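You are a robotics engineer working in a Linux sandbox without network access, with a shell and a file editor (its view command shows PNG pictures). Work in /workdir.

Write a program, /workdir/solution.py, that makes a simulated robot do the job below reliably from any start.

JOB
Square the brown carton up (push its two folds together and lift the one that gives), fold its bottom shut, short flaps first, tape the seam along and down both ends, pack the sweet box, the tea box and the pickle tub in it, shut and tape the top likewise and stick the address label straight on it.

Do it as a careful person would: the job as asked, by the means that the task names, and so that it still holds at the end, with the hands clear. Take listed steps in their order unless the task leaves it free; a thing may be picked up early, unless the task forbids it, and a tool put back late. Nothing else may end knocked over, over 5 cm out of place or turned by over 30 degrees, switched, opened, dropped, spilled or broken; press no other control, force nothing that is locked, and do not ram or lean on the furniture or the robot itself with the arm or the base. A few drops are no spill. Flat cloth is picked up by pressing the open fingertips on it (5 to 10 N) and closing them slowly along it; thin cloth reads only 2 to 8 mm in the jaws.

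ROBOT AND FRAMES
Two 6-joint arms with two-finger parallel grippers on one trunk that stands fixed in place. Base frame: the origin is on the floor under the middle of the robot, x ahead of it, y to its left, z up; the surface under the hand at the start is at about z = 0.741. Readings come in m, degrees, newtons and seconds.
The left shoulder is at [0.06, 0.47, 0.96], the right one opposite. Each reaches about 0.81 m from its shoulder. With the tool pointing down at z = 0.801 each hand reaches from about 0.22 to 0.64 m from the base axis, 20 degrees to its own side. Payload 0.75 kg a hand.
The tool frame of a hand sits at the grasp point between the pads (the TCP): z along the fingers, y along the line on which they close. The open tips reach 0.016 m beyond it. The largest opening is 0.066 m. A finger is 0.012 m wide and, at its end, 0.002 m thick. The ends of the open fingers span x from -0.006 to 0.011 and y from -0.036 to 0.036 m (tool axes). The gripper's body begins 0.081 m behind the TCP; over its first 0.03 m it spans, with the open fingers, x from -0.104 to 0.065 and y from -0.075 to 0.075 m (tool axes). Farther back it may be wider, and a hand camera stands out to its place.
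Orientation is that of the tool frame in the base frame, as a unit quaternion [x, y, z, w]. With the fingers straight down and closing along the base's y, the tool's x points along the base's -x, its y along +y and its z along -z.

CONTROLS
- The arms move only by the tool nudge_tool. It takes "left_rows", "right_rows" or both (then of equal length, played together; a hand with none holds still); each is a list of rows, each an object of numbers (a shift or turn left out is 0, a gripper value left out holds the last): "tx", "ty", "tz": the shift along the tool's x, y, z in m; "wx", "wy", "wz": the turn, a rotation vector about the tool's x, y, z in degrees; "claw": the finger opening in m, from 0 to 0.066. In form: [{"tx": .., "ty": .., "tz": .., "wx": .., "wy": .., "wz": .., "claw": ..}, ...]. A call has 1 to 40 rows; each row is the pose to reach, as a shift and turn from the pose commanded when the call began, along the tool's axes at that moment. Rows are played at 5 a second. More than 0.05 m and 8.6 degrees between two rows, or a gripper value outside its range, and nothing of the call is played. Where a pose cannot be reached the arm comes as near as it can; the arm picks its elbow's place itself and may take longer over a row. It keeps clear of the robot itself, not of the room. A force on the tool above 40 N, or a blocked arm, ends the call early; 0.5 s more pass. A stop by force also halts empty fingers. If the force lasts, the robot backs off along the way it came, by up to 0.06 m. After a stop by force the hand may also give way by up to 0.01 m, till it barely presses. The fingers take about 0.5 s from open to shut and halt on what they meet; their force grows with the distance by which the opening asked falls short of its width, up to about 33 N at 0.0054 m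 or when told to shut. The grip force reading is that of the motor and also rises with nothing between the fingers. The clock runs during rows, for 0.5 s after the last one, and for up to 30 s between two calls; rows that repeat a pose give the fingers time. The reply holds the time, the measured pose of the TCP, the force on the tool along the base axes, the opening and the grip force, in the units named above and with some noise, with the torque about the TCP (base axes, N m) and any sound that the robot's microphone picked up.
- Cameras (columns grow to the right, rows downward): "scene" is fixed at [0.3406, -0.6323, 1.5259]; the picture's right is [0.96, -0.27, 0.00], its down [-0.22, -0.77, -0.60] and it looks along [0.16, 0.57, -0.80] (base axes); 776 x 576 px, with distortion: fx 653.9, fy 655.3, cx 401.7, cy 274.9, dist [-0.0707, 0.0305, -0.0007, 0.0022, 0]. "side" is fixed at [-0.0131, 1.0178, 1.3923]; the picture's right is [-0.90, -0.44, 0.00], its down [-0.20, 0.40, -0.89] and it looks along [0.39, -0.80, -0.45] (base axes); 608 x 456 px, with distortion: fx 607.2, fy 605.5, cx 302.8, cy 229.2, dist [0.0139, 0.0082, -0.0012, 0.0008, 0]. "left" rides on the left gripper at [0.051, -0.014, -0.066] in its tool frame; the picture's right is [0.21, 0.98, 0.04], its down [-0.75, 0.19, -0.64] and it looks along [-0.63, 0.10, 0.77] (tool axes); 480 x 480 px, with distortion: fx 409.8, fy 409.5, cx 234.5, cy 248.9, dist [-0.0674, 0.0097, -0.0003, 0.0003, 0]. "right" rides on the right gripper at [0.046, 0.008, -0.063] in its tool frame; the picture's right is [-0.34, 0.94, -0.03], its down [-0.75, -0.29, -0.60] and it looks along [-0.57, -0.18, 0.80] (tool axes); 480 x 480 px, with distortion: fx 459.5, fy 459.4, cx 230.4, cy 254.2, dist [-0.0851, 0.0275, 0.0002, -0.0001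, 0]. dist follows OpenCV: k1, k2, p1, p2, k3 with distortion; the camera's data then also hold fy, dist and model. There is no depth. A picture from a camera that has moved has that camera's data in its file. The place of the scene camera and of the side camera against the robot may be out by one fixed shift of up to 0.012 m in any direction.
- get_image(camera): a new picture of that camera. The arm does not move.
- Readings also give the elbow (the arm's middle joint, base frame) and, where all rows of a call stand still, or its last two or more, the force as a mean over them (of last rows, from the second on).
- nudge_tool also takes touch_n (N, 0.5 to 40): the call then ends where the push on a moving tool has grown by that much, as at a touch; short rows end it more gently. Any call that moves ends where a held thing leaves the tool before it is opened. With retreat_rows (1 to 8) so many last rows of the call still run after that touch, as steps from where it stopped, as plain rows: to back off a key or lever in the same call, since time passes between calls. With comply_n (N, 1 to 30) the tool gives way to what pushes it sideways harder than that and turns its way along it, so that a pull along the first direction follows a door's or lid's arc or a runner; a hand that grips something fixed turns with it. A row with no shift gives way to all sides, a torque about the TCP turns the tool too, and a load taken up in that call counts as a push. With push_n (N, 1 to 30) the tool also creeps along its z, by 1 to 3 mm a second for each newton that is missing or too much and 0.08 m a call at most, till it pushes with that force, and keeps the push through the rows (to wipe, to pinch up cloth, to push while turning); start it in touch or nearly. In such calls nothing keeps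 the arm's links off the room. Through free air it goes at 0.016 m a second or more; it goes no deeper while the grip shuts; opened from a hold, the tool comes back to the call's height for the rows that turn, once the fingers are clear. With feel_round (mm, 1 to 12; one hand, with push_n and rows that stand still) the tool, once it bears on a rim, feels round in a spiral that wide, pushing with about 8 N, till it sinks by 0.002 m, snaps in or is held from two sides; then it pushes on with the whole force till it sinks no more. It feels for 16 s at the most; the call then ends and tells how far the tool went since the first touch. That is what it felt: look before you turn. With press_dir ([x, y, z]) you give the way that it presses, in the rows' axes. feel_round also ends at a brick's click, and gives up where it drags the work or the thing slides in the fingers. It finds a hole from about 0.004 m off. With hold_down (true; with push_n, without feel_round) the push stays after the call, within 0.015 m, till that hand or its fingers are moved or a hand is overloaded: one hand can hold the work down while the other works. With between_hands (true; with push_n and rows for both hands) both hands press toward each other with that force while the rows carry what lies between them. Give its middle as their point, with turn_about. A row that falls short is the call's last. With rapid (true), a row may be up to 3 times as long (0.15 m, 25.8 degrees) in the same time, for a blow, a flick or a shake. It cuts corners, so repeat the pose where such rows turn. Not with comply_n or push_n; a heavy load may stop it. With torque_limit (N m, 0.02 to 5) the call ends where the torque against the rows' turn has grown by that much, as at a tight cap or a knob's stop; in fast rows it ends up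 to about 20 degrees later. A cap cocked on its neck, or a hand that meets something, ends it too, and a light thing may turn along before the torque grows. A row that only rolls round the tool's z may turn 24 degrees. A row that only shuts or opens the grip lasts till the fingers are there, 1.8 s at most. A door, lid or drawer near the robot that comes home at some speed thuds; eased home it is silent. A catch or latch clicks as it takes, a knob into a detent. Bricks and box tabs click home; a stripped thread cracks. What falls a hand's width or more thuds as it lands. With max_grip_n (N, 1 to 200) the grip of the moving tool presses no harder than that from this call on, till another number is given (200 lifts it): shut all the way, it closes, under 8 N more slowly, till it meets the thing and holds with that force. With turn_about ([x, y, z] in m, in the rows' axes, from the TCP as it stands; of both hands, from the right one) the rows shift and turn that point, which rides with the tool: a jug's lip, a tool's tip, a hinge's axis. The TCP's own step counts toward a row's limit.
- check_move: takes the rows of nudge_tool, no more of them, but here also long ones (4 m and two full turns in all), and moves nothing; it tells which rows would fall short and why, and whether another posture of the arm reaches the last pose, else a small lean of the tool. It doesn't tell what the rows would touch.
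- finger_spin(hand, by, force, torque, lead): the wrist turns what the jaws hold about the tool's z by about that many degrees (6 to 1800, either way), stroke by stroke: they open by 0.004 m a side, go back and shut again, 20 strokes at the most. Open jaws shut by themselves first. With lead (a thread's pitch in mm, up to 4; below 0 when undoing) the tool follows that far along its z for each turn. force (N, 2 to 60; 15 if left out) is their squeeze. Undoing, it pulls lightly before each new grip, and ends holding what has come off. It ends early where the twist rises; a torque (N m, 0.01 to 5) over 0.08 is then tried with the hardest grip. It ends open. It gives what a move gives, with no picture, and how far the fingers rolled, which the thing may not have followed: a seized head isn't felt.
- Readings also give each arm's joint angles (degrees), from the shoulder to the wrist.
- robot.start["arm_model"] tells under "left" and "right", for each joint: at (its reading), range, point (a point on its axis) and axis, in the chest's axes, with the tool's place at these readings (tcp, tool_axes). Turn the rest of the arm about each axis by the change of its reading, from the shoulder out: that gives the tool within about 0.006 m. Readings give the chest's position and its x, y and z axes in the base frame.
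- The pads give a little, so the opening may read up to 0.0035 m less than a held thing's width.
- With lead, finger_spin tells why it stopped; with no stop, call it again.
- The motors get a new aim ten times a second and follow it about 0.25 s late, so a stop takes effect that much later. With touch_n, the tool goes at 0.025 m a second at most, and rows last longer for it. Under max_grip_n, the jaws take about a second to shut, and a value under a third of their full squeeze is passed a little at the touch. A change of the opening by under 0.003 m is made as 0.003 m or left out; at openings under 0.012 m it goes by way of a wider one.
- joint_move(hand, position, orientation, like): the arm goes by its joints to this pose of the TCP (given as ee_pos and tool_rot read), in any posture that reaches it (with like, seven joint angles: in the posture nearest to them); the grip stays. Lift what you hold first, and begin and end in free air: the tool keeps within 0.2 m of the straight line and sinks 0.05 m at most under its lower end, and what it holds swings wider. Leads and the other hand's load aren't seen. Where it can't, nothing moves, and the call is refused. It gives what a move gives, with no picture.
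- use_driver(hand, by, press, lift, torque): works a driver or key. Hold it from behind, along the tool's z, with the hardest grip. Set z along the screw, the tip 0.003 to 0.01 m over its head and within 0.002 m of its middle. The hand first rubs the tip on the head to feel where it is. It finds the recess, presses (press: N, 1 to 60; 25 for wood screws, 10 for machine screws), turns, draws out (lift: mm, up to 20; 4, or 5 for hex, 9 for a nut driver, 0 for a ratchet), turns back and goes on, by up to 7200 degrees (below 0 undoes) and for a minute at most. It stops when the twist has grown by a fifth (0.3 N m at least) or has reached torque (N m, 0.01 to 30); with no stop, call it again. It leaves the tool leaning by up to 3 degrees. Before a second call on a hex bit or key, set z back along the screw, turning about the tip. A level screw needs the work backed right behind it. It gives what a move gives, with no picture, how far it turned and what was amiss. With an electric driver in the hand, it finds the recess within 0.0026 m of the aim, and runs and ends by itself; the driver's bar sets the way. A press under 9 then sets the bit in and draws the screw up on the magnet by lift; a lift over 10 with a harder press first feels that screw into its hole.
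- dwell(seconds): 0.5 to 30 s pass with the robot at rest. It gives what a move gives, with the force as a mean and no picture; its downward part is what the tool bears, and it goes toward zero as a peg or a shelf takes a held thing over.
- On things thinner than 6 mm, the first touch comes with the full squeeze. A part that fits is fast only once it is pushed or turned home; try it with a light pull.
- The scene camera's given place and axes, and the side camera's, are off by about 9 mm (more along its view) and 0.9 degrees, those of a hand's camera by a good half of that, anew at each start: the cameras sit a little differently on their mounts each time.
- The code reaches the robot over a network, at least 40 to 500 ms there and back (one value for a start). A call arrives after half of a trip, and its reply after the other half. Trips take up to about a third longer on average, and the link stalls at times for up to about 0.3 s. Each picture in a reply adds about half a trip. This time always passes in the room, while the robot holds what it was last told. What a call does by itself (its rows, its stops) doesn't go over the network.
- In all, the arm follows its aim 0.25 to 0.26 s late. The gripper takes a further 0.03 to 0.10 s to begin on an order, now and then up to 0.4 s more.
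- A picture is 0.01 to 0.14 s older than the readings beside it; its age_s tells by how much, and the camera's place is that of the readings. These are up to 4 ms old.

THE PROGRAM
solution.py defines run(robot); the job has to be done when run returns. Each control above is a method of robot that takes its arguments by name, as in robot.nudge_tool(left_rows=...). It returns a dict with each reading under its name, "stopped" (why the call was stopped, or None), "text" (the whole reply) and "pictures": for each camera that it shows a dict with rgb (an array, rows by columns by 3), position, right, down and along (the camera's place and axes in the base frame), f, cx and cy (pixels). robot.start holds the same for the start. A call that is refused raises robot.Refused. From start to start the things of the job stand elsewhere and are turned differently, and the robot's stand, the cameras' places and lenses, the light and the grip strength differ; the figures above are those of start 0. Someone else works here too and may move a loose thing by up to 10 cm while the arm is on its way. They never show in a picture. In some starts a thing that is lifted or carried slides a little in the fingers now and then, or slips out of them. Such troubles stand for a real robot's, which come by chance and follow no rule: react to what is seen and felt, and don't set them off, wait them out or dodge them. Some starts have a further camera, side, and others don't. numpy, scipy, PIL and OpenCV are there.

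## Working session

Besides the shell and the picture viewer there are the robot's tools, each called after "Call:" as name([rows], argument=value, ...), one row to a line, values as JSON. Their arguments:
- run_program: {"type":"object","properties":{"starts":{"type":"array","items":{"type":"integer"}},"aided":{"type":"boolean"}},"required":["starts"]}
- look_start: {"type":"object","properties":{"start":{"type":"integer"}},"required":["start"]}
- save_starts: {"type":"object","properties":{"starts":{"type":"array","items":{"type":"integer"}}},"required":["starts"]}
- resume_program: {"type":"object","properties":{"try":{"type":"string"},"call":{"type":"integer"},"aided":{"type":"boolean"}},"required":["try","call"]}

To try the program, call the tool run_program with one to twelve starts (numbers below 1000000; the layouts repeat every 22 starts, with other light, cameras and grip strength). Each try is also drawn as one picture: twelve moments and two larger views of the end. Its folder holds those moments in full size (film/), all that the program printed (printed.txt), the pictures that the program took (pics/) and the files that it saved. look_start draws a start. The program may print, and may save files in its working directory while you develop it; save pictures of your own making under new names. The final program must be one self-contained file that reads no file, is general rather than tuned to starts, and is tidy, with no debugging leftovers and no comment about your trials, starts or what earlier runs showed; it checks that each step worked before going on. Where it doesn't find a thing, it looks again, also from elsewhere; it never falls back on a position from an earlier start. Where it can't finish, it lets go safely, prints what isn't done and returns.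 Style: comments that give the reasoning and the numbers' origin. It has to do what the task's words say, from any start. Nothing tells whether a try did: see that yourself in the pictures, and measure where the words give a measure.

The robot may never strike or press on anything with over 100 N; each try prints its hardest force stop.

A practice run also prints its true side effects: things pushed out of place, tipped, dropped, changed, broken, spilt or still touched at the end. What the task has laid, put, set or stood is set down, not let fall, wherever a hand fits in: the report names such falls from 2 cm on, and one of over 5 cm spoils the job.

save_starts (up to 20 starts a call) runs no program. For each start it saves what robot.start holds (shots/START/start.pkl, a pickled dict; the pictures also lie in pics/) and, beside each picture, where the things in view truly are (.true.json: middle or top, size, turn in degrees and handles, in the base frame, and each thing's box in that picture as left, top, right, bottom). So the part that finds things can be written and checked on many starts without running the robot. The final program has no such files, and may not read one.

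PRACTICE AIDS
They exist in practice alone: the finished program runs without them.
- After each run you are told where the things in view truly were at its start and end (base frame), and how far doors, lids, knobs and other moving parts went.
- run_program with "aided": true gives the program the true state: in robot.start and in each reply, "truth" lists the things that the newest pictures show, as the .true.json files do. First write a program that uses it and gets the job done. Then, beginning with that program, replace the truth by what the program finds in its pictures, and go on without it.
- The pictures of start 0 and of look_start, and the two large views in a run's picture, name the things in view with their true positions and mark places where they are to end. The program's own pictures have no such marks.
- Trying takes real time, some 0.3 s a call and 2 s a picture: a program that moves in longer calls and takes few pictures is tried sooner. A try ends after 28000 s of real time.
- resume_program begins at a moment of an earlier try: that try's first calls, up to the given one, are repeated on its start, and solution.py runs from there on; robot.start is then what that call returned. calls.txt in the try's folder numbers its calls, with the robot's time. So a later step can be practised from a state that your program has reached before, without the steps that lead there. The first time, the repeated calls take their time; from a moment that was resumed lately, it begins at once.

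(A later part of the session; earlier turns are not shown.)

```bash
cd /workdir && ls src && wc -l src/*.py && cat src/g_plan.py
```

```text
a_geom.py
b_arm.py
bot1.py
c_things.py
cal0.py
d_sight.py
dbg.py
e_find.py
f_moves.py
g_plan.py
h_job.py
kin.py
   313 src/a_geom.py
   353 src/b_arm.py
   122 src/bot1.py
   186 src/c_things.py
    16 src/cal0.py
   318 src/d_sight.py
   129 src/dbg.py
   379 src/e_find.py
   457 src/f_moves.py
   143 src/g_plan.py
   834 src/h_job.py
    43 src/kin.py
  3293 total


# ======================================================================== where to work

GRID = np.array([.02, .02, 7.5])        # steps between the spots that are tried: x, y and turn


class Plan:
    """The spots on the table at which the stages of the job are within reach and have room.

    The goods do not count as obstacles: those that are in the way are put aside.
    """

    def __init__(self, bench):
        self.bench, self.body = bench, bench.body
        self.loose = [*CARD, *(good.name for good in bench.goods)]
        self.swept = []             # boxes that the hands and the carton will pass through
        self.offset = np.zeros(3)   # of the grid of spots, in its steps

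    def spots(self, x, y, yaw, spans=(.12, .2, 30)):
        """Spots round the given one, the nearest first."""
        steps = itertools.product(*(range(-n, n + 1) for n in np.round(spans / GRID).astype(int)))
        return [placed((x + dx, y + dy, self.bench.height), yaw + turn) for dx, dy, turn in (sorted(steps, key=norm) + self.offset) * GRID]

    def room_for(self, boxes):
        return self.body.solids(without=['table', *self.loose]).distance(np.concatenate([box.skin(.04) for box in boxes])).min()

    def stands_free(self, boxes, overhang, gap):
        return min((self.bench.table.inv() @ box.skin(.04))[:, 0].min() for box in boxes) > -overhang and self.room_for(boxes) > gap

    def check_way(self, shapes):
        if not all(self.room_for(shape.boxes()) > .008 for shape in shapes[::-1]):
            raise NoRoom('something is in the way of the carton')
        return shapes

    def passage(self, carton, spot):
        """The standing carton's way to the spot. It swerves only if it gains room by that."""
        ways = [travelling(carton, standing(spot, carton.corner, carton.upper), swerve) for swerve in (0, .015, .03, .045)]
        return max(ways, key=lambda way: min(self.room_for([box for shape in way for box in shape.boxes()]), .025))

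    def trial(self, cartons, moves, overhang, gap):
        """What is swept if the carton takes these shapes and the hands make these moves; None where they cannot."""
        swept = [box for carton in cartons for box in carton.boxes()]
        if not self.stands_free(swept, overhang, gap):
            return None
        self.body.things['carton'] = swept
        try:
            paths = [(move, self.body.choose(move, self.loose[1:], alone=True, enough=.006)[0]) for move in moves]
        except Failed:
            return None
        return lambda: swept + [box for move, path in paths for q in path for box in
                                arm_boxes(move.hand, q, move.opening) + [b.moved(chain(move.hand, q)[0]) for b in move.load]]

    def find(self, what, spots, cartons, moves, overhang, gap=.012):
        """Among the first spots that will do, and some between them, the one from which the carton may stray farthest."""
        def will_do(spot):
            return self.trial(cartons(spot), moves(spot), overhang, gap)

        def forgives(spot, play):
            slips = [placed((x * play, y * play, 0), 0) @ spot @ placed((0, 0, 0), 300 * x * y * play) for x in (1, -1) for y in (1, -1)]
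            return not play or all(self.trial(cartons(spot), moves(slip), overhang, gap + play) for slip in slips)

        def beside(spot):
            x, y, turn = self.body.chance.uniform(-.6, .6, 3) * GRID
            return spot @ placed((x, y, 0), turn)

        best, plays = None, [0, .002, .004, .006, .008, .01, .014]
        first, again = itertools.tee(itertools.islice(filter(will_do, spots), 30))
        for spot in itertools.chain(first, filter(will_do, map(beside, itertools.islice(itertools.cycle(again), 60)))):
            while plays and forgives(spot, plays[0]):
                best, plays = spot, plays[1:]
            if not plays:
                break
        if best is None:
            raise Failed(f'there is no room on the table to {what}')
        self.swept += will_do(best)()
        return best

    def shutting(self, lid, rest):
        yield far_short(lid)
        yield steadying(lid)
        yield taping(lid, self.bench.gun)
        yield from (near_short(lid), wringing(lid, rest), far_long(lid, wrung(rest)), near_long(lid, rest))

    def squaring(self, spot):
        yield creasing(bent(spot, 90).lid)
        yield from (raising(None, spot), bending(spot))
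        yield carrying(self.check_way(self.passage(bent(spot, 90), self.bottom)))

    def opening(self, spot, lifting):
        flat = self.bench.carton
        lying = flat.at(spot @ FLAT_MIDDLE.inv())
        self.check_way(marching(lying, self.bend, OPENED))
        yield from (popping(lying), stopping(lying), lifting(flat.at(lying.pose, OPENED), self.bend))
        yield from (dragging(flat, spot, hand) for hand in SIDE if not lies_at(flat, spot))

    def filling(self, spot):
        carton = standing(spot, upper=TOP)
        self.check_way(tumbling(standing(self.bottom), carton))
        yield from (packing(carton.lid, good, place, least=0.) for good, place in zip(self.bench.goods, (1, -1, 0)))
        yield from (splaying(carton.lid, hand) for hand in SIDE)
        yield from (turning(standing(self.bottom), carton, hand) for hand in SIDE)

    def finishing(self, spot):
        carton = standing(spot, upper=TOP)
        yield from self.shutting(carton.lid, -45)
        yield carrying(self.check_way(self.passage(standing(self.fill, upper=TOP), spot)))
        carton.flaps = dict.fromkeys(carton.flaps, 90.)
        self.body.things['carton'] = carton.boxes()
        yield taking_label(self.bench.label, carton.lid, lambda move: self.body.can(move, self.loose[1:]))

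    def make(self):
        """A spot that suits one stage may leave no room for a later one. Then the next attempt starts from other spots."""
        flat, self.swept = self.bench.carton, []
        try:
            self.find_spots()
        finally:
            self.bench.enter_carton(flat)
            self.offset = self.body.chance.uniform(-1.5, 1.5, 3)
        self.keep_out = Solids([b for b in self.swept if b.pose.p[2] - np.abs(b.pose.R[2]) @ b.half < self.bench.height + .07])

    def find_spots(self):
        """The searches start where both arms reach best, with the seam pointing at the left shoulder."""
        bench, flat = self.bench, self.bench.carton
        x = max(.4, (bench.table @ [0, -bench.table.p[1], 0])[0] + .14)
        self.bottom = self.find('shut the bottom', self.spots(x, -.06, -25), lambda s: [standing(s)], lambda s: self.shutting(standing(s).lid, 0), .02)
        self.bend = self.find('square the carton', self.spots(x, -.06, -65), lambda s: [bent(s, c) for c in (33, 90, 135)], self.squaring, .02)
        for lifting in (raising, rearing):
            with suppress(Failed if lifting is raising else ()):
                self.flat = self.find('open the carton', [flat.pose @ FLAT_MIDDLE] + self.spots(x + .04, -.16, -72),
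                                      lambda s: [flat.at(pose) for pose in sliding(flat, s)[2:]], lambda s: self.opening(s, lifting), .07, .002)
                break
        self.fill = self.find('fill the carton', self.spots(x - .02, -.02, -10), lambda s: [splayed(s)], self.filling, .035, .008)
        self.top = self.find('shut the top', self.spots(x, -.04, -25), lambda s: [standing(s, upper=TOP)], self.finishing, .02)

    def at_hand(self, good, pose):
        """Whether a good that lies so is out of the way, and the left hand can take it while the carton stands to be filled."""
        if self.keep_out.distance(skin_of(good.boxes(pose))).min() < (.012 if pose is good.pose else .02):
            return False
        self.body.things['carton'] = splayed(self.fill.shifted(.01 * EY)).boxes()
        handy = all(self.body.can(taking(good, pose, 'left', dip)) for dip in (78, 66))
        self.bench.enter_carton(self.bench.carton)
        return handy
```

```bash
cd /workdir && cat src/h_job.py
```

```text
# ======================================================================== the job

class Job:
    def __init__(self, robot):
        self.body = Body(robot)
        self.bench = Bench(self.body)
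        self.plan = Plan(self.bench)
        self.left, self.right = self.body.arms
        self.gun_shift = Pose()         # how far the robot has moved the tape gun from where it lay
        self.folding = True             # whether the upper short flaps may have been bent
        self.tacked = False             # whether tape holds the upper flaps down
        self.slip = np.zeros(3)         # how far the gun's roller has slid in the hand, in the gun's axes
        self.label_manner = None        # how the hand has taken the label

    def steps(self):
        """What is to be done, in order."""
        (sweets, tea, tub), plan = self.bench.goods, self.plan
        return [('finding the things', self.bench.survey), ('planning where to work', self.prepare), ('making room', self.clear),
                ('opening the carton', self.open_carton), ('squaring it up', self.square), ('setting it in place', lambda: self.set_in_place(plan.bottom)),
                ('shutting the bottom', self.shut), ('taping the bottom', self.tape), ('seeing that there is still room', self.clear),
                ('turning the carton over', self.turn_over), ('spreading its top flaps', self.splay),
                ('packing the sweet box', lambda: self.pack(sweets, 1)), ('packing the tea box', lambda: self.pack(tea, -1)),
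                ('packing the pickle tub', lambda: self.pack(tub, 0)), ('setting it in place again', lambda: self.set_in_place(plan.top)),
                ('shutting the top', self.shut), ('taping the top', self.tape), ('sticking the label on', self.stick_label)]

    def work(self):
        undone = [name for name, _ in itertools.dropwhile(lambda step: self.accomplish(*step), self.steps())]
        if self.bench.gun.pose and not self.accomplish('tidying up', self.tidy_up):
            undone.append('tidying up')
        print('Not done: ' + ', '.join(undone) if undone else 'The carton is packed, taped and labelled.')

    def accomplish(self, name, step):
        """Whether the step gets done. If it fails, for whatever reason, it is begun anew from the state that it has left."""
        for attempt in range(4):
            try:
                if attempt and self.bench.carton:
                    self.look_again()
                step()
                return True
            except Exception as trouble:
                print(f'Trouble with {name}: {trouble}')
                self.let_go()
        return False

    def let_go(self):
        """Draw both hands out of the work, put back what they carry and park them."""
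        arms = sorted(self.body.arms, key=lambda arm: bool(arm.holding))
        for arm in arms[::-1]:
            if not arm.idle:
                self.withdraw(arm)
        for arm in arms:
            with suppress(Failed):
                if arm.holding and arm.holding.home:
                    self.put_back(arm)
                self.body.park(arm)

    def look_again(self):
        """Find the carton in whatever shape it may have by now."""
        bench, arms, carton = self.bench, self.body.arms, self.bench.carton
        if not carton.stands:
            if bench.watch(arms, .03, corners=(2, 40)).corner < GIVEN:
                bench.carton.corner = FLAT.corner
        elif self.tacked:
            bench.watch(arms, .03)
        else:
            short = np.arange(4, 85, 16) if self.folding else ()
            flaps = {key: [min(carton.flaps[key], DOWN - SPRING), *angles]
                     for key, angles in zip(carton.upper_flaps[::-1], [AJAR] * 2 + [short] * 2)}
            bench.watch(arms, .03, corners=(90, 90) if carton.upper == TOP else (12, 96), flaps=flaps)

    def prepare(self):
        self.persist(self.bench.gun, self.right, self.ready_gun)
        self.plan.make()

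    def approach(self, thing, move):
        """Go to the second pose of the move that `move()` gives for the thing's place. Gives the move's poses.

        Someone may move the thing while the hand is on its way, so it looks from both poses.
        """
        bench, body, stayed = self.bench, self.body, False
        for _ in range(5):
            before, arm = thing.pose, getattr(self, move().hand)
            way, = body.begin(move())
            sure = bench.confirm(thing, bench.sight.picture(arm)) or stayed
            if sure and norm(thing.pose.p - before.p) < .012:
                way = [thing.pose @ before.inv() @ pose for pose in way]
                body.move(arm, way[1], step=.018)
                if sure := stayed or bench.lies_still(thing, bench.sight.picture(arm)):
                    return way
                body.move(arm, way[0])
            if not sure:
                bench.seek(thing, arm)
            stayed = not sure and norm(thing.pose.p - before.p) < .012
        raise Failed(f'the {thing.name} is not where it seems to be')

    def grasp(self, arm, thing, hold, width, **options):
        """Go the last of the way to the hold and shut the jaws, which should then stand that wide."""
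        body = self.body
        body.settle(arm)
        with suppress(Stopped):
            body.move(arm, hold, step=.012)
        if norm(arm.pose.p - hold.p) > .009:
            raise Missed(f'the fingers came down on the {thing.name}')
        body.settle(arm)
        if abs(body.grip(arm, 0., **options) - width) > .2 * width:
            raise Missed(f'the jaws missed the {thing.name}')
        arm.carry(thing)

    def set_down(self, arm, low):
        """Lower what the hand holds till it bears at the hand's pose `low`, and let go."""
        body = self.body
        body.move(arm, lifted(low, .012), step=.014)
        body.settle(arm)
        with suppress(Stopped):
            body.move(arm, lifted(low, -.002), step=.005)
        if arm.pose.p[2] > low.p[2] + .015:
            raise Failed(f'the {arm.holding.name} has caught on something')
        arm.carry(False)
        body.grip(arm, min(arm.width + .02, OPEN), max_grip_n=200)

    def put_back(self, arm):
        thing = arm.holding
        pose, (over, low, *away) = thing.home
        self.body.begin(Move(arm.hand, arm.width, [(0, [over, low])], touches=['table'], least=-.01))
        self.set_down(arm, low)
        self.bench.enter(thing, pose)
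        self.body.move(arm, away)
        thing.home, arm.idle = None, True

    def withdraw(self, arm):
        """Draw the hand back and up as far as the arm can. Unless it carries something, it opens a little first."""
        arm.idle = True
        with suppress(Failed):
            self.body.move(arm, arm.pose)
            if not arm.holding:
                self.body.grip(arm, min(arm.width + .025, OPEN), max_grip_n=200)
        for back, up in ((.03, 0), (.015, .05)):
            with suppress(Failed):
                self.body.move(arm, lifted(arm.aim.back(back), up), step=.012)

    def regain(self, thing, arm, trouble):
        """The hand has missed the thing or lost it. It backs off and looks for it."""
        print(f'{trouble}; trying again')
        self.withdraw(arm)
        with suppress(Failed):
            self.bench.seek(thing, arm)

    def persist(self, thing, arm, action):
        for _ in range(3):
            try:
                return action()
            except Missed as trouble:
                self.regain(thing, arm, trouble)
        return action()

    # -------------------------------------------------------------------- the goods

    def take(self, good, arm, dip):
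        body = self.body
        above, over, hold = self.approach(good, lambda: taking(good, good.pose, arm.hand, dip, LEANS))
        self.grasp(arm, good, hold, good.size[1], max_grip_n=GENTLE)
        good.size[:2] *= (arm.width + .001) / good.size[1]
        good.home = good.pose, (over, hold, over, above)
        arm.carry(good, good.boxes(good_hold(good, dip).inv()))
        del body.things[good.name]
        body.move(arm, [over, above])

    def put_aside(self, good, arm, suits):
        """Move the good to a free spot that suits; False if this arm cannot."""
        bench, body = self.bench, self.body
        others = body.solids(without=['table', good.name])
        room = np.minimum(np.minimum(self.plan.keep_out.distance(bench.places + .03 * UP), others.distance(bench.places)), .085)
        places = bench.places[np.argsort(.05 * np.linalg.norm(bench.places - good.pose.p, axis=1) - room)]
        spots = [placed(p, azimuth(p - shoulder('left')) + turn) for p in places for turn in (0, 35, -35, 70)]
        spots = [spot for spot in spots if others.distance(skin_of(good.boxes(spot))).min() > .028
                 and (bench.table.inv() @ skin_of(good.boxes(spot)))[:, 0].min() > .01]
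        for dip in filter(lambda dip: self.body.can(taking(good, good.pose, arm.hand, dip, LEANS)), TAKING_DIPS):
            for spot in filter(lambda spot: suits(good, spot) and self.body.can(taking(good, spot, arm.hand, dip)), spots):
                try:
                    self.take(good, arm, dip)
                    (above, over, low), = body.begin(taking(good, spot, arm.hand, dip))
                    body.move(arm, over)
                    self.set_down(arm, low)
                    bench.enter(good, spot)
                    body.move(arm, [over, above])
                    arm.idle = True
                except Missed as trouble:
                    self.regain(good, arm, trouble)
                return True
        return False

    def clear(self):
        """Put the goods where they are out of the way and the left hand can take them for packing."""
        def in_reach(good, pose):
            return self.body.can(taking(good, pose, 'left', TAKING_DIPS[1]))

        for _ in range(10):
            self.bench.review(self.left)
            waiting = [good for good in self.bench.goods if not self.plan.at_hand(good, good.pose)]
            if not (any(self.put_aside(good, self.left, self.plan.at_hand) for good in waiting)
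                    or any(self.put_aside(good, self.right, in_reach) for good in waiting if not in_reach(good, good.pose))):
                return

    def pack(self, good, place):
        self.persist(good, self.left, lambda: self.put_in(good, place))

    def part_packets(self, tub):
        """The empty fingers open where the tub is to stand, and so push the packets clear of that place."""
        body, arm = self.body, self.left
        (high, over, low), _ = body.begin(packing(self.bench.carton.lid, tub, 0))
        body.move(arm, over, claw=.012)
        body.settle(arm)
        with suppress(Stopped):
            body.move(arm, low, step=.014)
        body.play({arm: [arm.aim] * 8}, {arm: np.linspace(.012, OPEN, 8)})
        body.move(arm, [low.back(.025), over, high], step=.015)

    def put_in(self, good, place):
        body, bench, arm, lid = self.body, self.bench, self.left, self.bench.carton.lid
        if bench.carton.covers(good.pose.p):
            return
        if not place:
            self.part_packets(good)
        dip = body.choose(packing(lid, good, place), alone=True)[2]
        self.take(good, arm, dip)
        (high, over, low), _ = body.begin(packing(lid, good, place, [dip]))
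        body.move(arm, over, step=.018)
        self.set_down(arm, low)
        good.pose = low @ good_hold(good, dip).inv()
        body.move(arm, [low.back(.025), over, high], step=.015)
        if not bench.packed(good):
            raise Missed(f'the {good.name} is not to be seen in the carton')

    # -------------------------------------------------------------------- squaring up

    def drag(self):
        body, bench, flat = self.body, self.bench, self.bench.carton
        ways = {arm: body.begin(dragging(flat, self.plan.flat, arm.hand))[0] for arm in body.arms}
        body.move_both({arm: [way[1], arm.pressing(way[1], -10 * UP)] for arm, way in ways.items()}, step=.012)
        # Near its shoulder an arm is stiff, and pushing outward it wedges itself. So the hands go by the height that they have felt.
        ways = {arm: [lifted(pose, np.clip(arm.pose.p[2] - way[1].p[2], -.005, .006)) for pose in way] for arm, way in ways.items()}
        body.move_both({arm: [arm.pressing(b, 5 * unit(b.p - a.p + 1e-6) - 11 * UP) for a, b in zip(way[1:-2], way[2:-1])]
                        for arm, way in ways.items()}, step=.012)
        body.move_both({arm: way[-2:] for arm, way in ways.items()})
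        bench.enter_carton(flat.at(sliding(flat, self.plan.flat)[-1]))
        bench.watch([self.right], .03, corners=(2, 40) if flat.corner > GIVEN else None)

    def squeeze(self, higher):
        """Push the folds together and lift the right one.

        It gives only if the push passes between the two layers; 4 mm above or below, it clamps them
        shut. So the right hand first feels for the table, and takes its height from there.
        """
        body, left, right, flat = self.body, self.left, self.right, self.bench.carton
        along = flat.pose.R[:, 0]
        (_, before, *arc), tip = body.begin(popping(flat))
        (_, stop), = body.begin(stopping(flat))
        ground = lifted(before, self.bench.height - min((before @ corner)[2] for corner in (FRONT_TIP, REAR_TIP)))
        body.move_both({left: [lifted(stop, .008)], right: [lifted(ground, .008)]})
        body.settle(left, right)
        body.move_both({left: [left.pressing(stop, -10 * UP)], right: [right.pressing(ground, -8 * UP)]}, step=.008)
        higher += np.clip(right.pose.p[2] - ground.p[2], -.004, .005)
        body.move(right, lifted(before, higher))
        pushes = [push * unit(flat.edge(0) - pose @ tip) for pose, (_, push) in zip(arc, GIVING)]
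        with suppress(Stopped):
            body.creep(right, lifted(arc[0], higher).shifted(-.01 * along), 4)
            body.move_both({right: [right.pressing(lifted(pose, higher), push, tip) for pose, push in zip(arc, pushes)],
                            left: [left.pressing(stop, -.6 * level(push) - 10 * UP) for push in pushes]}, step=.007)
        body.move_both({right: [right.pose, right.pose.shifted(.05 * along - .02 * UP)], left: [left.pose] * 2}, step=.01)
        body.move_both({right: [right.aim.shifted(.02 * along + .06 * UP)], left: [left.aim.shifted(.06 * UP - .015 * along)]})
        left.idle = right.idle = True

    def open_carton(self):
        """Drag the carton to where it can be squeezed, and squeeze it till it gives. If it slides off meanwhile, it is dragged back."""
        def handy(flat):
            if flat.corner > GIVEN:
                return any(self.body.can(lifting(flat, self.plan.bend)) for lifting in (raising, rearing))
            return lies_at(flat, self.plan.flat)

        heights = [-.002, -.0035, 0, -.002, .002]
        while True:
            for _ in range(2):
                if not handy(self.bench.carton):
                    self.drag()
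< truncated lines 287-544 >
... cannot turn to the handle's heading, or the trunk is in the way, the gun is first turned a little."""
        gun, others = self.bench.gun, self.body.solids(without=['table', 'tape gun'])
        changes = sorted(itertools.product((0, .02, -.02, .04), (0, .02, -.02, .04, -.04), range(-180, 180, 5)), key=lambda c: norm(c * np.array([600, 600, 1])))

        def handy(pose, play):
            return all(self.body.can(taking_gun(pose @ placed((0, 0, 0), turn))) for turn in np.arange(-play, play + 1, 2))

        def suits(change):
            points = skin_of(gun.boxes(gun.pose @ change))
            return others.distance(points).min() > .01 and handy(gun.pose @ change, 6)

        for _ in range(3):
            if handy(gun.pose, 2):
                return
            self.bench.seek(gun, self.right)
            for change in filter(suits, (placed((x, y, 0), turn) for x, y, turn in changes)):
                if self.body.can(shifting_gun(gun.pose, gun.pose @ change)):
                    self.shift_gun(change)
                    break

    def right_gun(self):
        """The gun is laid down at a free spot near its own, with its handle about toward the shoulder."""
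        body, gun, right = self.body, self.bench.gun, self.right
        others, foot = body.solids(without=['table', gun.name]), level(shoulder('right')) + self.bench.height * UP
        spots = [placed(foot + reach * heading(yaw), yaw + turn) for reach in (.36, .4, .44) for yaw in range(-40, 31, 10) for turn in (25, -25)]
        for spot in sorted(spots, key=lambda spot: norm(spot.p - gun.home[0].p)):
            if others.distance(skin_of(gun.boxes(spot))).min() > .02 and body.can(righting_gun(gun.pose, spot)):
                break
        else:
            raise NoRoom('there is no room to turn the tape gun over')
        (_, take, *way, away), = body.begin(righting_gun(gun.pose, spot))
        self.grasp(right, gun, take, HANDLE)
        body.move(right, way, step=.015)
        right.carry(False)
        body.grip(right, .048)
        self.bench.enter(gun, spot)
        body.move(right, away)

    def take_gun(self):
        body, gun, right = self.body, self.bench.gun, self.right
        # It has a home only if it was taken and has not been put back: it has fallen.
        if gun.home and self.bench.gun_overturned(right):
            self.right_gun()
            if self.bench.gun_overturned(right):
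                raise Missed('the tape gun still lies on its wrong side')
        self.ready_gun()
        above, before, hold, over = self.approach(gun, lambda: taking_gun(gun.pose))
        self.grasp(right, gun, hold, HANDLE)
        gun.home = gun.home or (gun.pose, (over, hold, before, above))
        right.carry(gun, gun.boxes(GUN_HOLD.inv()), (4., GUN_HOLD.inv() @ [.02, 0, .029]))
        del body.things[gun.name]
        body.move(right, over, step=.015)

    def return_gun(self):
        if not self.right.holding:
            self.take_gun()
        elif self.roller()[0] < -WALL - .03:
            # Back along the seam: from the near end the joints would swing the gun high and wide.
            with suppress(OutOfReach):
                self.roll((-WALL - .045, ROOF + .04, 55, 0, 0), (0, ROOF + .04, 70, 0, 0), (WALL, ROOF + .04, 85, 0, 0), step=.025)
        self.put_back(self.right)

    def tidy_up(self):
        """The gun goes back as near to where it lay as the hand can bring it."""
        def restore():
            changes = (Pose().toward(self.gun_shift.inv(), share) for share in np.linspace(1, .2, 9))
            for change in itertools.islice((c for c in changes if self.body.can(shifting_gun(gun.pose, gun.pose @ c))), 1):
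                self.shift_gun(change)

        gun = self.bench.gun
        if norm(self.gun_shift.p) > .025 or self.gun_shift.angle_to(Pose()) > 18:
            self.bench.seek(gun, self.right)
            self.persist(gun, self.right, restore)
        for arm in self.body.arms:
            self.body.park(arm)

    def roller(self):
        """Where the roller is, in the lid's axes."""
        return self.bench.carton.lid.inv() @ self.right.pose @ GUN_HOLD.inv() @ (ROLLER + self.slip)

    def roll(self, *stations, step=.007):
        """Each station is the roller's x and z over the seam, the gun's slope, and the push along x and z. Gives where the roller is."""
        right, lid, roller = self.right, self.bench.carton.lid, GUN_HOLD.inv() @ ROLLER
        self.body.move(right, [right.pressing(rolling(lid, x, z, slope) @ Pose(-self.slip @ GUN_HOLD.R), lid.R @ [fx, 0, fz], roller)
                               for x, z, slope, fx, fz in stations], step=step, turn=4)
        if norm(self.roller()[::2] - stations[-1][:2]) > .03 + .0015 * norm(stations[-1][3:]):
            raise Failed('the tape gun has caught on something')
        return self.roller()

    def bring_gun(self):
        """Where the arm cannot quite follow the seam, the tape may run a little askew: 3 degrees are 5 mm at its ends."""
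        carton = self.bench.carton
        for turn in (0, 1.5, -1.5, 3, -3):
            askew = self.bench.enter_carton(carton.at(carton.pose.turned(UP, turn, carton.middle)))
            with suppress(NoRoom):
                return self.body.begin(taping(askew.lid, self.bench.gun), .02, alone=True)
        raise NoRoom('the tape gun cannot be run along the seam')

    def aim_gun(self):
        """The gun may have slid in the jaws on its way. The left hand's camera looks along the seam and shows where the roller is."""
        self.slip = np.zeros(3)
        expected = self.roll((*HOVER, 88, 0, 0), step=.012) + HANG
        seen = self.bench.find_roller(self.bench.sight.picture(self.left), expected)
        if seen is not None:
            # The gun points down, with its z to the right. Two millimetres may be the camera's error.
            _, beside, above = seen - expected - np.clip(seen - expected, -.002, .002)
            self.slip = np.array([-above, 0, -beside])
        self.roll((WALL + .016, HOVER[1], 85, 0, 0), step=.012)

    def begin_strip(self, far):
        """Up the far wall and along a third of the seam.

        The tape takes hold under about 10 N. Unrolling it takes about 4 N and, on bare card, is heard as a rip.
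        """
        body, roll = self.body, self.roll
        roll((WALL + .018, -TAIL - .006, far, 0, 0), (WALL + .012, -TAIL - .004, far, 0, 0), step=.012)
        body.settle(self.right)
        # The roller rises as it comes in: rolled back over its own start, the tape would snap.
        roll((WALL, -TAIL, far, -11, 1), step=.005)
        roll((WALL, -.03, far, -11, 2), (WALL, -.008, far, -11, 3), step=.01)
        # The roller has to be clear of the edge before it goes on, or it would push the carton along.
        over = ROOF + .007
        over += max(ROOF + .003 - roll((WALL, .002, far, -5, 4), (WALL - .002, over, 90, -2, 4))[2], 0)
        body.heard = ''
        roll((WALL - .002, over, 90, -2, 4), (END - .008, over, 85, -4, 2), (END - .016, ROOF, 85, -4, -7), (.04, ROOF, 85, -4, -8))
        roll((.04, ROOF, 85, 0, -10))
        if not (self.tacked or body.heard.endswith('rip')):
            raise Failed('the tape does not run along the seam')

    def end_strip(self, near):
        """On along the seam and down the near wall; there the gun is tilted so that its blade cuts."""
        body, roll = self.body, self.roll
        roll((.03, ROOF, 85, -4, -8), (-.07, ROOF, 60, -4, -8), (.008 - END, ROOF, 38, -4, -8))
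        # Again the roller has to be clear of the edge, but only just: drawn far out, the tape tears.
        over, flat = WALL + .002, near - 5
        over += np.clip(roll((-WALL, ROOF, 30, -4, -1), (-over, .006, flat, -3, -1))[0] + WALL + .003, -.004, .02)
        deep = roll((-over, .006, flat, -3, -1), (-over, -.003, flat, 0, -4), (-WALL, -.006, flat, 10, -3), (-WALL, -.016, flat, 10, -1), step=.005)[0] + WALL
        # The push turns the gun in the jaws. Then the roller seems to be in the wall, and it is lower than it seems.
        low = np.clip(deep, .003, .014) - TAIL
        roll((-WALL, low, near, 10, -1), step=.008)
        body.heard = ''
        for higher, slope in ((0, 46), (0, 54), (.002, 60), (.009, 54), (.011, 64), (.016, 70)):
            roll((-WALL, low + higher, slope, 10, -1))
            if body.heard.endswith('snap'):
                roll((-WALL - .03, low + higher, slope, 0, 0), (-WALL - .045, -.02, 50, 0, 0), step=.012)
                return
        raise Failed('the tape is not cut')

    def lift_off(self, arm, distance=.07):
        self.body.move(arm, [arm.pose, arm.pose.back(distance)], step=.015)
        arm.idle = True

    def lay_strip(self):
        """Fetch the gun, run it over the seam and put it back; False if the strip was broken off.

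        Each strip starts from a fresh grip, as the gun creeps in the jaws.
        """
        body, left, right, whole = self.body, self.left, self.right, False
        if left.idle:
            self.regain_hold()
        self.take_gun()
        lid = self.bench.carton.lid
        try:
            _, far, near = self.bring_gun()
            self.aim_gun()
            self.begin_strip(far)
            # That much tape holds the flaps. The left hand makes way and holds the carton from the side.
            self.tacked = True
            self.lift_off(left)
            self.hold_down(steadying(lid))
            self.end_strip(near)
            whole = True
        except Failed as trouble:
            if not right.holding:
                raise
            print(trouble)
            outward = lid.R[:, 0] * np.sign(self.roller()[0])
            with suppress(OutOfReach, Stopped):
                body.move(right, [right.pose, right.pose.shifted(.025 * outward + .01 * UP)], step=.01)
                body.move(right, lifted(right.aim, .04), step=.01)
        if self.tacked:
            self.lift_off(left)
            body.park(left)
        self.persist(self.bench.gun, right, self.return_gun)
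        return whole

    def tape(self):
        """If the strip is not seen to be whole, another one is laid over it."""
        bench, strips = self.bench, 0
        for _ in range(4):
            strips += self.persist(bench.gun, self.right, self.lay_strip)
            if not self.tacked:
                self.check_hold()
                continue
            bench.watch(self.body.arms[::-1])
            if bench.taped():
                return
            if strips == 3:
                print('Three strips have been laid, yet the pictures do not show tape everywhere.')
                return
        raise Failed('the tape does not cover the seam and both ends')

    # -------------------------------------------------------------------- turning over

    def turn_over(self):
        body, bench, goal = self.body, self.bench, standing(self.plan.fill, upper=TOP)
        if bench.carton.upper == TOP:
            return
        plans = {arm: body.begin(turning(bench.carton, goal, arm.hand)) for arm in body.arms}
        body.move_both({arm: [way[1].shifted(-.006 * inward[0])] for arm, (way, inward) in plans.items()})
        body.settle(*body.arms)
        squeezing = {arm: [arm.pressing(pose, 10 * n) for pose, n in zip(way[1:], inward)] for arm, (way, inward) in plans.items()}
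        body.move_both({arm: way[:1] for arm, way in squeezing.items()}, step=.004)
        body.move_both({arm: way[1:-1] for arm, way in squeezing.items()}, step=.012)
        body.move_both({arm: way[-1:] for arm, way in squeezing.items()}, step=.005)
        body.move_both({arm: [arm.pose, way[-1]] for arm, (way, _) in plans.items()}, step=.008)
        self.folding = self.tacked = False
        bench.enter_carton(goal)
        bench.watch(body.arms)

    def splay(self):
        """Bend both long flaps outward, each against the other, so that the gripper fits in."""
        def keep_in_place():
            if norm((self.bench.carton.middle - self.plan.fill.p)[:2]) > .02:
                self.left.idle = self.right.idle = True
                with suppress(NoRoom):
                    self.set_in_place(self.plan.fill)

        body = self.body
        keep_in_place()
        for _ in range(3):
            lid = self.bench.carton.lid
            ways = {arm: body.begin(splaying(lid, arm.hand))[0] for arm in body.arms}
            body.move_both({arm: way[1:2] for arm, way in ways.items()})
            body.move_both({arm: [arm.pressing(pose, folding_force(lid, EY * SIDE[arm.hand], min(f, 0), .058)) for pose, f in zip(way[1:], SPLAY)]
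                            for arm, way in ways.items()}, step=.008)
            body.move_both({arm: [arm.pose, lifted(arm.pose, .09)] for arm in body.arms}, step=.012)
            _, rests = self.watch_flaps(body.arms, 0, 0, [-45, -25, -8], [-45, -25, -8])
            keep_in_place()
            if max(rests[2:]) < -25:
                return
        raise Failed('the long flaps do not stay spread')

    # -------------------------------------------------------------------- the label

    def press_label(self, x):
        (_, press), = self.body.begin(pressing_lid(self.bench.carton.lid, 'right', x, LABEL_SIDE, .03, (75, 68, 60, 52, 44)), .015)
        self.body.move(self.right, [press, self.right.pressing(press, -10 * UP)], step=.008, rest=2)

    def take_label(self):
        body, left, label = self.body, self.left, self.bench.label
        self.bench.seek(label, left)
        (_, pinch, peeled), *manner = body.begin(taking_label(label, self.bench.carton.lid, body.can), .02)
        body.settle(left)
        body.move(left, pinch, step=.008)
        body.settle(left)
        body.grip(left, 0.)
        self.label_manner = manner
        left.carry(label, [Box(pinch.inv() @ label.pose, (-.057, .057), (-.038, .038), label.size[2] + np.array([-.03, .005]))])
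        body.move(left, peeled, step=.006)
        body.move(left, lifted(peeled, .04), step=.012)

    def lay_label(self):
        """The right hand holds the label's far end down while the left draws its lower finger off the glue."""
        body, left, lid = self.body, self.left, self.bench.carton.lid
        (_, *way, off, away), = body.begin(laying_label(lid, *self.label_manner), .015)
        body.settle(left)
        body.move(left, way, step=.006)
        left.carry(False)
        self.press_label(.03)
        body.move(left, lifted(way[-1], .006), claw=.012, rest=3)
        body.move(left, off, step=.005)
        body.move(left, away, step=.012)
        body.park(left)
        self.lift_off(self.right, .03)

    def stick_label(self):
        if not self.label_manner:
            self.take_label()
        if self.left.holding:
            self.lay_label()
        for x in (0, -.033):
            self.press_label(x)
            self.lift_off(self.right, .03)
        if not self.bench.labelled():
            self.label_manner = None
            raise Failed('the label is not to be seen on the lid')


def run(robot):
    Job(robot).work()
```

```bash
cd /workdir && sed -n 283,548p src/h_job.py
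```

```text
        while True:
            for _ in range(2):
                if not handy(self.bench.carton):
                    self.drag()
            if self.bench.carton.corner > GIVEN:
                return
            if not heights:
                raise Failed('the carton does not give')
            self.squeeze(heights.pop(0))
            self.look_again()

    def grip_card(self, arm):
        if self.body.grip(arm, 0.) < .0015:
            raise Failed('the carton is not in the jaws')

    def rear(self):
        """The lower finger lifts the fold while the jaws close. They squeeze the tube flat, but it opens again when they let go."""
        body, right, spot = self.body, self.right, self.plan.bend
        (_, before, take, pinch, *way, low, away), = body.begin(rearing(self.bench.carton, spot))
        body.move(right, [before, take], step=.015)
        body.play({right: [take.toward(pinch, t) for t in np.linspace(0, 1, 8)]}, {right: np.linspace(.036, .014, 8)})
        self.grip_card(right)
        body.move(right, way, step=.015, turn=6, rest=3)
        body.move(right, low, step=.006)
        self.bench.enter_carton(bent(lifted(spot, -.006), OPENED))
        body.play({right: [low] * 10}, {right: np.linspace(.012, .046, 10)})
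        body.move(right, away, step=.012)
        self.bench.watch(body.arms, .03, corners=(4, 30))

    def square(self):
        """Stand the tube up, bend it past square since the creases spring back, and fold in a short flap that keeps it square."""
        body, bench, right, spot = self.body, self.bench, self.right, self.plan.bend
        if not bench.carton.stands:
            self.open_carton()
            body.park(self.left)
            if not body.can(raising(bench.carton, spot)):
                self.rear()
        corner = bench.carton.corner if bench.carton.stands else OPENED
        if corner > SQUARISH and bench.carton.flaps[LEFT, BOTTOM] > CREASED:
            return
        way, hold = body.begin(raising(bench.carton, spot, corner))
        body.move(right, way[1:3])
        self.grip_card(right)
        body.move(right, way[3:11], rest=3)
        body.move(right, way[11], step=.008)
        bench.enter_carton(bent(spot, corner))
        if corner < SQUARISH and not any(self.bend(hold) for _ in range(3)):
            raise Failed('the tube does not stay open')
        if not any(self.crease() for _ in range(3)):
            raise Failed('the first short flap does not stay in')
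        body.grip(right, .03)
        body.move(right, lifted(right.aim.back(.03), .012))
        bench.watch(body.arms, corners=(80, 96), flaps={(LEFT, BOTTOM): (50, 34, 18)})

    def bend(self, hold):
        body, bench, left, right, spot = self.body, self.bench, self.left, self.right, self.plan.bend
        first = bench.enter_carton(bent(spot, bench.carton.corner))
        body.move(right, first.flap(BACK, BOTTOM) @ hold, step=.012)
        _, manner = body.begin(bending(spot, first.corner))
        for corners, gap in ((np.linspace(first.corner, OVERBENT, 12), 0), (np.linspace(150, 75, 6), .025)):
            tubes = [bent(spot, corner) for corner in corners]
            body.move_both({left: [pushing_wall(tube, *manner, gap) for tube in tubes],
                            right: [tube.flap(BACK, BOTTOM) @ hold for tube in tubes]}, step=.015)
        body.move(left, left.aim.back(.04))
        # The tube has turned in the jaws, so they let it settle on the table and take it anew.
        tube = bench.enter_carton(bent(lifted(spot, -.006), 84))
        body.move(right, lifted(tube.flap(BACK, BOTTOM) @ hold, -.003))
        body.grip(right, .024)
        tube = bench.watch([left], .03, corners=(12, 92))
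        body.move(right, tube.flap(BACK, BOTTOM) @ hold, step=.008)
        self.grip_card(right)
        return tube.corner > SQUARISH

    def crease(self):
        body, bench, left, right, tube = self.body, self.bench, self.left, self.right, self.bench.carton
        square, hold = tube.at(tube.wall(BACK) @ Carton(Pose(), 90.).wall(BACK).inv(), 90.), right.aim
        lid = placed(square.lid.p, azimuth(square.pose.R[:, 0]))
        way, = body.begin(creasing(lid))
        body.settle(left)
        self.fold(left, way[1:], [.8 * folding_force(lid, -EX, f, .058) for f in FOLD], hold, 0)
        body.move_both({left: [way[-1].shifted(lid.R @ [-.07, 0, .07])], right: [hold]})
        bench.enter_carton(square)
        return bench.watch([left], corners=(80, 96), flaps={(LEFT, BOTTOM): (50, 34, 18, 0)}).flaps[LEFT, BOTTOM] > CREASED

    def set_in_place(self, spot):
        body, stages = self.body, self.plan.passage(self.bench.carton, spot)
        move = carrying(stages)
        arm = getattr(self, move.hand)
        (_, take, *way, away), = body.begin(move)
        body.move(arm, take, step=.015)
        self.grip_card(arm)
        body.move(arm, way, step=.015, turn=6)
        body.grip(arm, .03)
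        body.move(arm, away)
        self.bench.enter_carton(stages[-1])

    # -------------------------------------------------------------------- shutting

    def note_flaps(self, *angles):
        """Note the angles of the upper flaps: near and far short, far and near long."""
        carton = self.bench.carton
        carton.flaps.update(zip(carton.upper_flaps, angles))
        self.bench.enter_carton(carton)

    def watch_flaps(self, arms, *angles):
        """Look at the standing carton. Gives its lid and the angles of its upper flaps.

        Each angle is given as a number where it is known, and else as a list of those that are likely.
        """
        self.note_flaps(*(np.ravel(angle)[0] for angle in angles))
        keys = self.bench.carton.upper_flaps
        unsure = {key: angle for key, angle in zip(keys, angles) if np.ndim(angle)}
        # Shut bottom flaps keep the carton square.
        square = all(self.bench.carton.flaps[k, BOTTOM] == DOWN for k in range(4))
        carton = self.bench.watch(arms, corners=(90, 90) if square else (80, 96), flaps=unsure)
        return carton.lid, [carton.flaps[key] for key in keys]

    def fold(self, arm, way, forces, hold, down, tip=TIP):
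        """One hand folds a flap while the other, at `hold`, presses the carton down and takes up the sideways push."""
        other = self.body.other(arm)
        self.body.move_both({arm: [arm.pressing(pose, force, tip) for pose, force in zip(way, forces)],
                             other: [other.pressing(hold, -down * UP - .75 * level(force)) for force in forces]}, step=.008)

    def sink(self, arm, height):
        """Press springy flaps harder or less hard, till the hand stands at that height."""
        for _ in range(4):
            if abs(arm.pose.p[2] - height) > .004:
                self.body.move(arm, lifted(arm.aim, np.clip(height - arm.pose.p[2], -.01, .01)), step=.005, rest=2)

    def shut(self):
        """Short flaps first. The flaps spring back, so one hand always holds down what has been folded.

        If the hands have had to let go, a long flap that has been folded still leans in so far that it keeps the short ones down.
        """
        near, *others = (self.bench.carton.flaps[key] for key in self.bench.carton.upper_flaps)
        lid, rests = self.watch_flaps(self.body.arms, [near, near - 15, near + 15], *([angle] for angle in others))
        self.folding = True
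        if rests[2] < FOLDED:
            self.shut_short(lid, rests)
            lid, rests = self.watch_flaps([self.left], DOWN, DOWN, [rests[2]], rests[3])
            rests[2] = self.wring(lid, rests[2])
        if rests[3] < FOLDED:
            self.shut_long(lid, rests)
        else:
            self.span()

    def shut_short(self, lid, rests):
        body, left, right = self.body, self.left, self.right
        far, near = body.begin(far_short(lid))[0], body.begin(near_short(lid))[0]
        pushes = [closing_force(lid, -EX, f, .052, rests[0]) for f in FOLD]
        pulls = [closing_force(lid, EX, f, .065, rests[1]) for f in FOLD[:-1]]
        tip, beyond = outer_tip(far[1].R, lid.R[:, 0]), .006 * lid.R[:, 0]
        if rests[0] < CREASED:
            # Two new creases are bent against each other; one alone would slide the carton along on its taped bottom.
            body.move(right, [far[1].shifted(2 * beyond), far[1].shifted(beyond)], step=.015)
            body.settle(left, right)
            body.move_both({left: [left.pressing(pose, push) for pose, push in zip(near[1:-1], pushes)],
                            right: [right.pressing(pose, pull, tip) for pose, pull in zip(far[1:-1], pulls)]}, step=.008)
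            body.move(left, left.pressing(near[-1], -14 * UP), step=.008)
        else:
            stop = far[1].shifted(lid.R @ [.002, 0, -.036])
            body.move(right, [far[1].shifted(2 * beyond), stop.shifted(beyond)], step=.015)
            body.settle(left, right)
            self.fold(left, near[1:], pushes, stop, 0)
            body.move_both({left: [left.pressing(near[-1], -14 * UP)] * 2, right: [stop.shifted(beyond), far[1].shifted(beyond)]}, step=.012)
            self.fold(right, far[1:-1], pulls, near[-1], 14, tip)
        body.move(right, [right.pressing(lifted(far[-1], .003), -5 * UP), right.pressing(far[-1], -8 * UP)], step=.005)
        # A centimetre deep: any higher and the long flap jams on the short ones, much deeper and it meets the hand.
        self.sink(right, far[-1].p[2] - .008)
        body.move_both({left: [lifted(near[-1], .015), near[-1].shifted(lid.R @ [-.09, 0, .03])],
                        right: [right.pressing(right.aim, -5 * UP)] * 2})
        self.sink(right, far[-1].p[2] - .01)

    def wring(self, lid, rest):
        body, left = self.body, self.left
        way, = body.begin(wringing(lid, rest), .015)
        body.move(left, way[1], step=.015)
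        body.settle(left)
        body.grip(left, 0.)
        body.move(left, way[2:-1], step=.01)
        body.grip(left, .024)
        body.move(left, way[-1])
        self.note_flaps(DOWN, DOWN, wrung(rest))
        return wrung(rest)

    def shut_long(self, lid, rests):
        body, left, right = self.body, self.left, self.right
        rest = min(rests[2], FOLDED)
        way, = body.begin(far_long(lid, rest), .015)
        hold = way[-1]
        self.fold(left, way[1:], [closing_force(lid, EY, f, out, max(rests[2], 20)) for f, out in long_fold(rest)], right.aim, 1)
        body.move(left, left.pressing(hold, -14 * UP))
        if not right.idle:
            body.move(right, [right.pose, right.pose.back(.12)])
        lid, rests = self.watch_flaps([right], DOWN, DOWN, DOWN, [rests[3], rests[3] - 15])
        _, y, z = lid.inv() @ left.pose @ FRONT_TIP
        if not .01 < y < .04 or abs(z) > .012:
            raise Failed('the left hand does not hold the far long flap down')

        way, = body.begin(near_long(lid, rests[3]))
        self.fold(right, way[1:], [closing_force(lid, -EY, f, out, rests[3]) for f, out in long_fold(rests[3])], hold, 14)
        body.move(right, right.pressing(way[-1], -10 * UP))
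        # With the spring of the flaps, that push reads as 15 N or more.
        if right.force[2] < 6:
            raise Failed('the right hand has missed the near long flap')

        # The left hand, tilted so that its free finger clears the near flap's edge, opens across the seam and holds both flaps.
        toward = np.sign(hold.R[:, 1] @ lid.R[:, 1])
        stages = [(0, 5), (0, 10)] + [(w, 10) for w in np.linspace(.012, .048, 6)] + [(.048, 10), (.048, 5), (.048, 0), (.048, 0)]
        rows = []
        for k, (opening, tilt) in enumerate(stages):
            tip = FRONT_TIP + EY * toward * opening / 2
            pose = with_tip(hold @ FRONT_TIP, rot(lid.R[:, 0], -tilt) @ hold.R, tip)
            rows.append(left.pressing(pose, -14 * UP, tip) if k < 9 else left.pressing(pose, -22 * UP, FRONT_TIP))
        try:
            body.play({left: rows}, {left: [opening for opening, _ in stages]})
        except Stopped:
            if left.width < .044:
                raise
            body.move(left, left.pressing(left.pose, -22 * UP, FRONT_TIP), rest=3)
        body.move(right, [right.pose, right.pose.back(.08)])
        self.check_hold()

    def hold_down(self, move):
        (_, hold), = self.body.begin(move, .015)
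        self.body.move(self.left, [hold, self.left.pressing(hold, -18 * UP)], step=.01)

    def span(self):
        self.hold_down(spanning(self.bench.carton.lid))
        self.check_hold()

    def regain_hold(self):
        carton = self.bench.carton
        if min(carton.flaps[key] for key in carton.upper_flaps[2:]) < FOLDED:
            self.shut()
        else:
            self.span()

    def check_hold(self):
        lid, _ = self.watch_flaps([self.right], DOWN, DOWN, DOWN, DOWN)
        tips = np.array([lid.inv() @ self.left.pose @ (FRONT_TIP + EY * side * self.left.width / 2) for side in (-1, 1)])
        if tips[:, 1].min() > -.004 or tips[:, 1].max() < .004 or np.abs(tips[:, 2]).max() > .012:
            raise Failed('the left hand does not hold both long flaps down')

    # -------------------------------------------------------------------- taping

    def shift_gun(self, change):
        """Slide the gun to a pose that is given in its own axes."""
        body, gun, right = self.body, self.bench.gun, self.right
        way, = body.begin(shifting_gun(gun.pose, gun.pose @ change))
        self.grasp(right, gun, way[1], HANDLE)
        body.move(right, way[2:-1], step=.008, turn=4)
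        right.carry(False)
        body.grip(right, .048)
        self.bench.enter(gun, gun.pose @ change)
        if not gun.home:
            self.gun_shift = self.gun_shift @ change
        body.move(right, way[-1])
        self.bench.seek(gun, right)

    def ready_gun(self):
        """Where the wrist cannot turn to the handle's heading, or the trunk is in the way, the gun is first turned a little."""
        gun, others = self.bench.gun, self.body.solids(without=['table', 'tape gun'])
        changes = sorted(itertools.product((0, .02, -.02, .04), (0, .02, -.02, .04, -.04), range(-180, 180, 5)), key=lambda c: norm(c * np.array([600, 600, 1])))

        def handy(pose, play):
```

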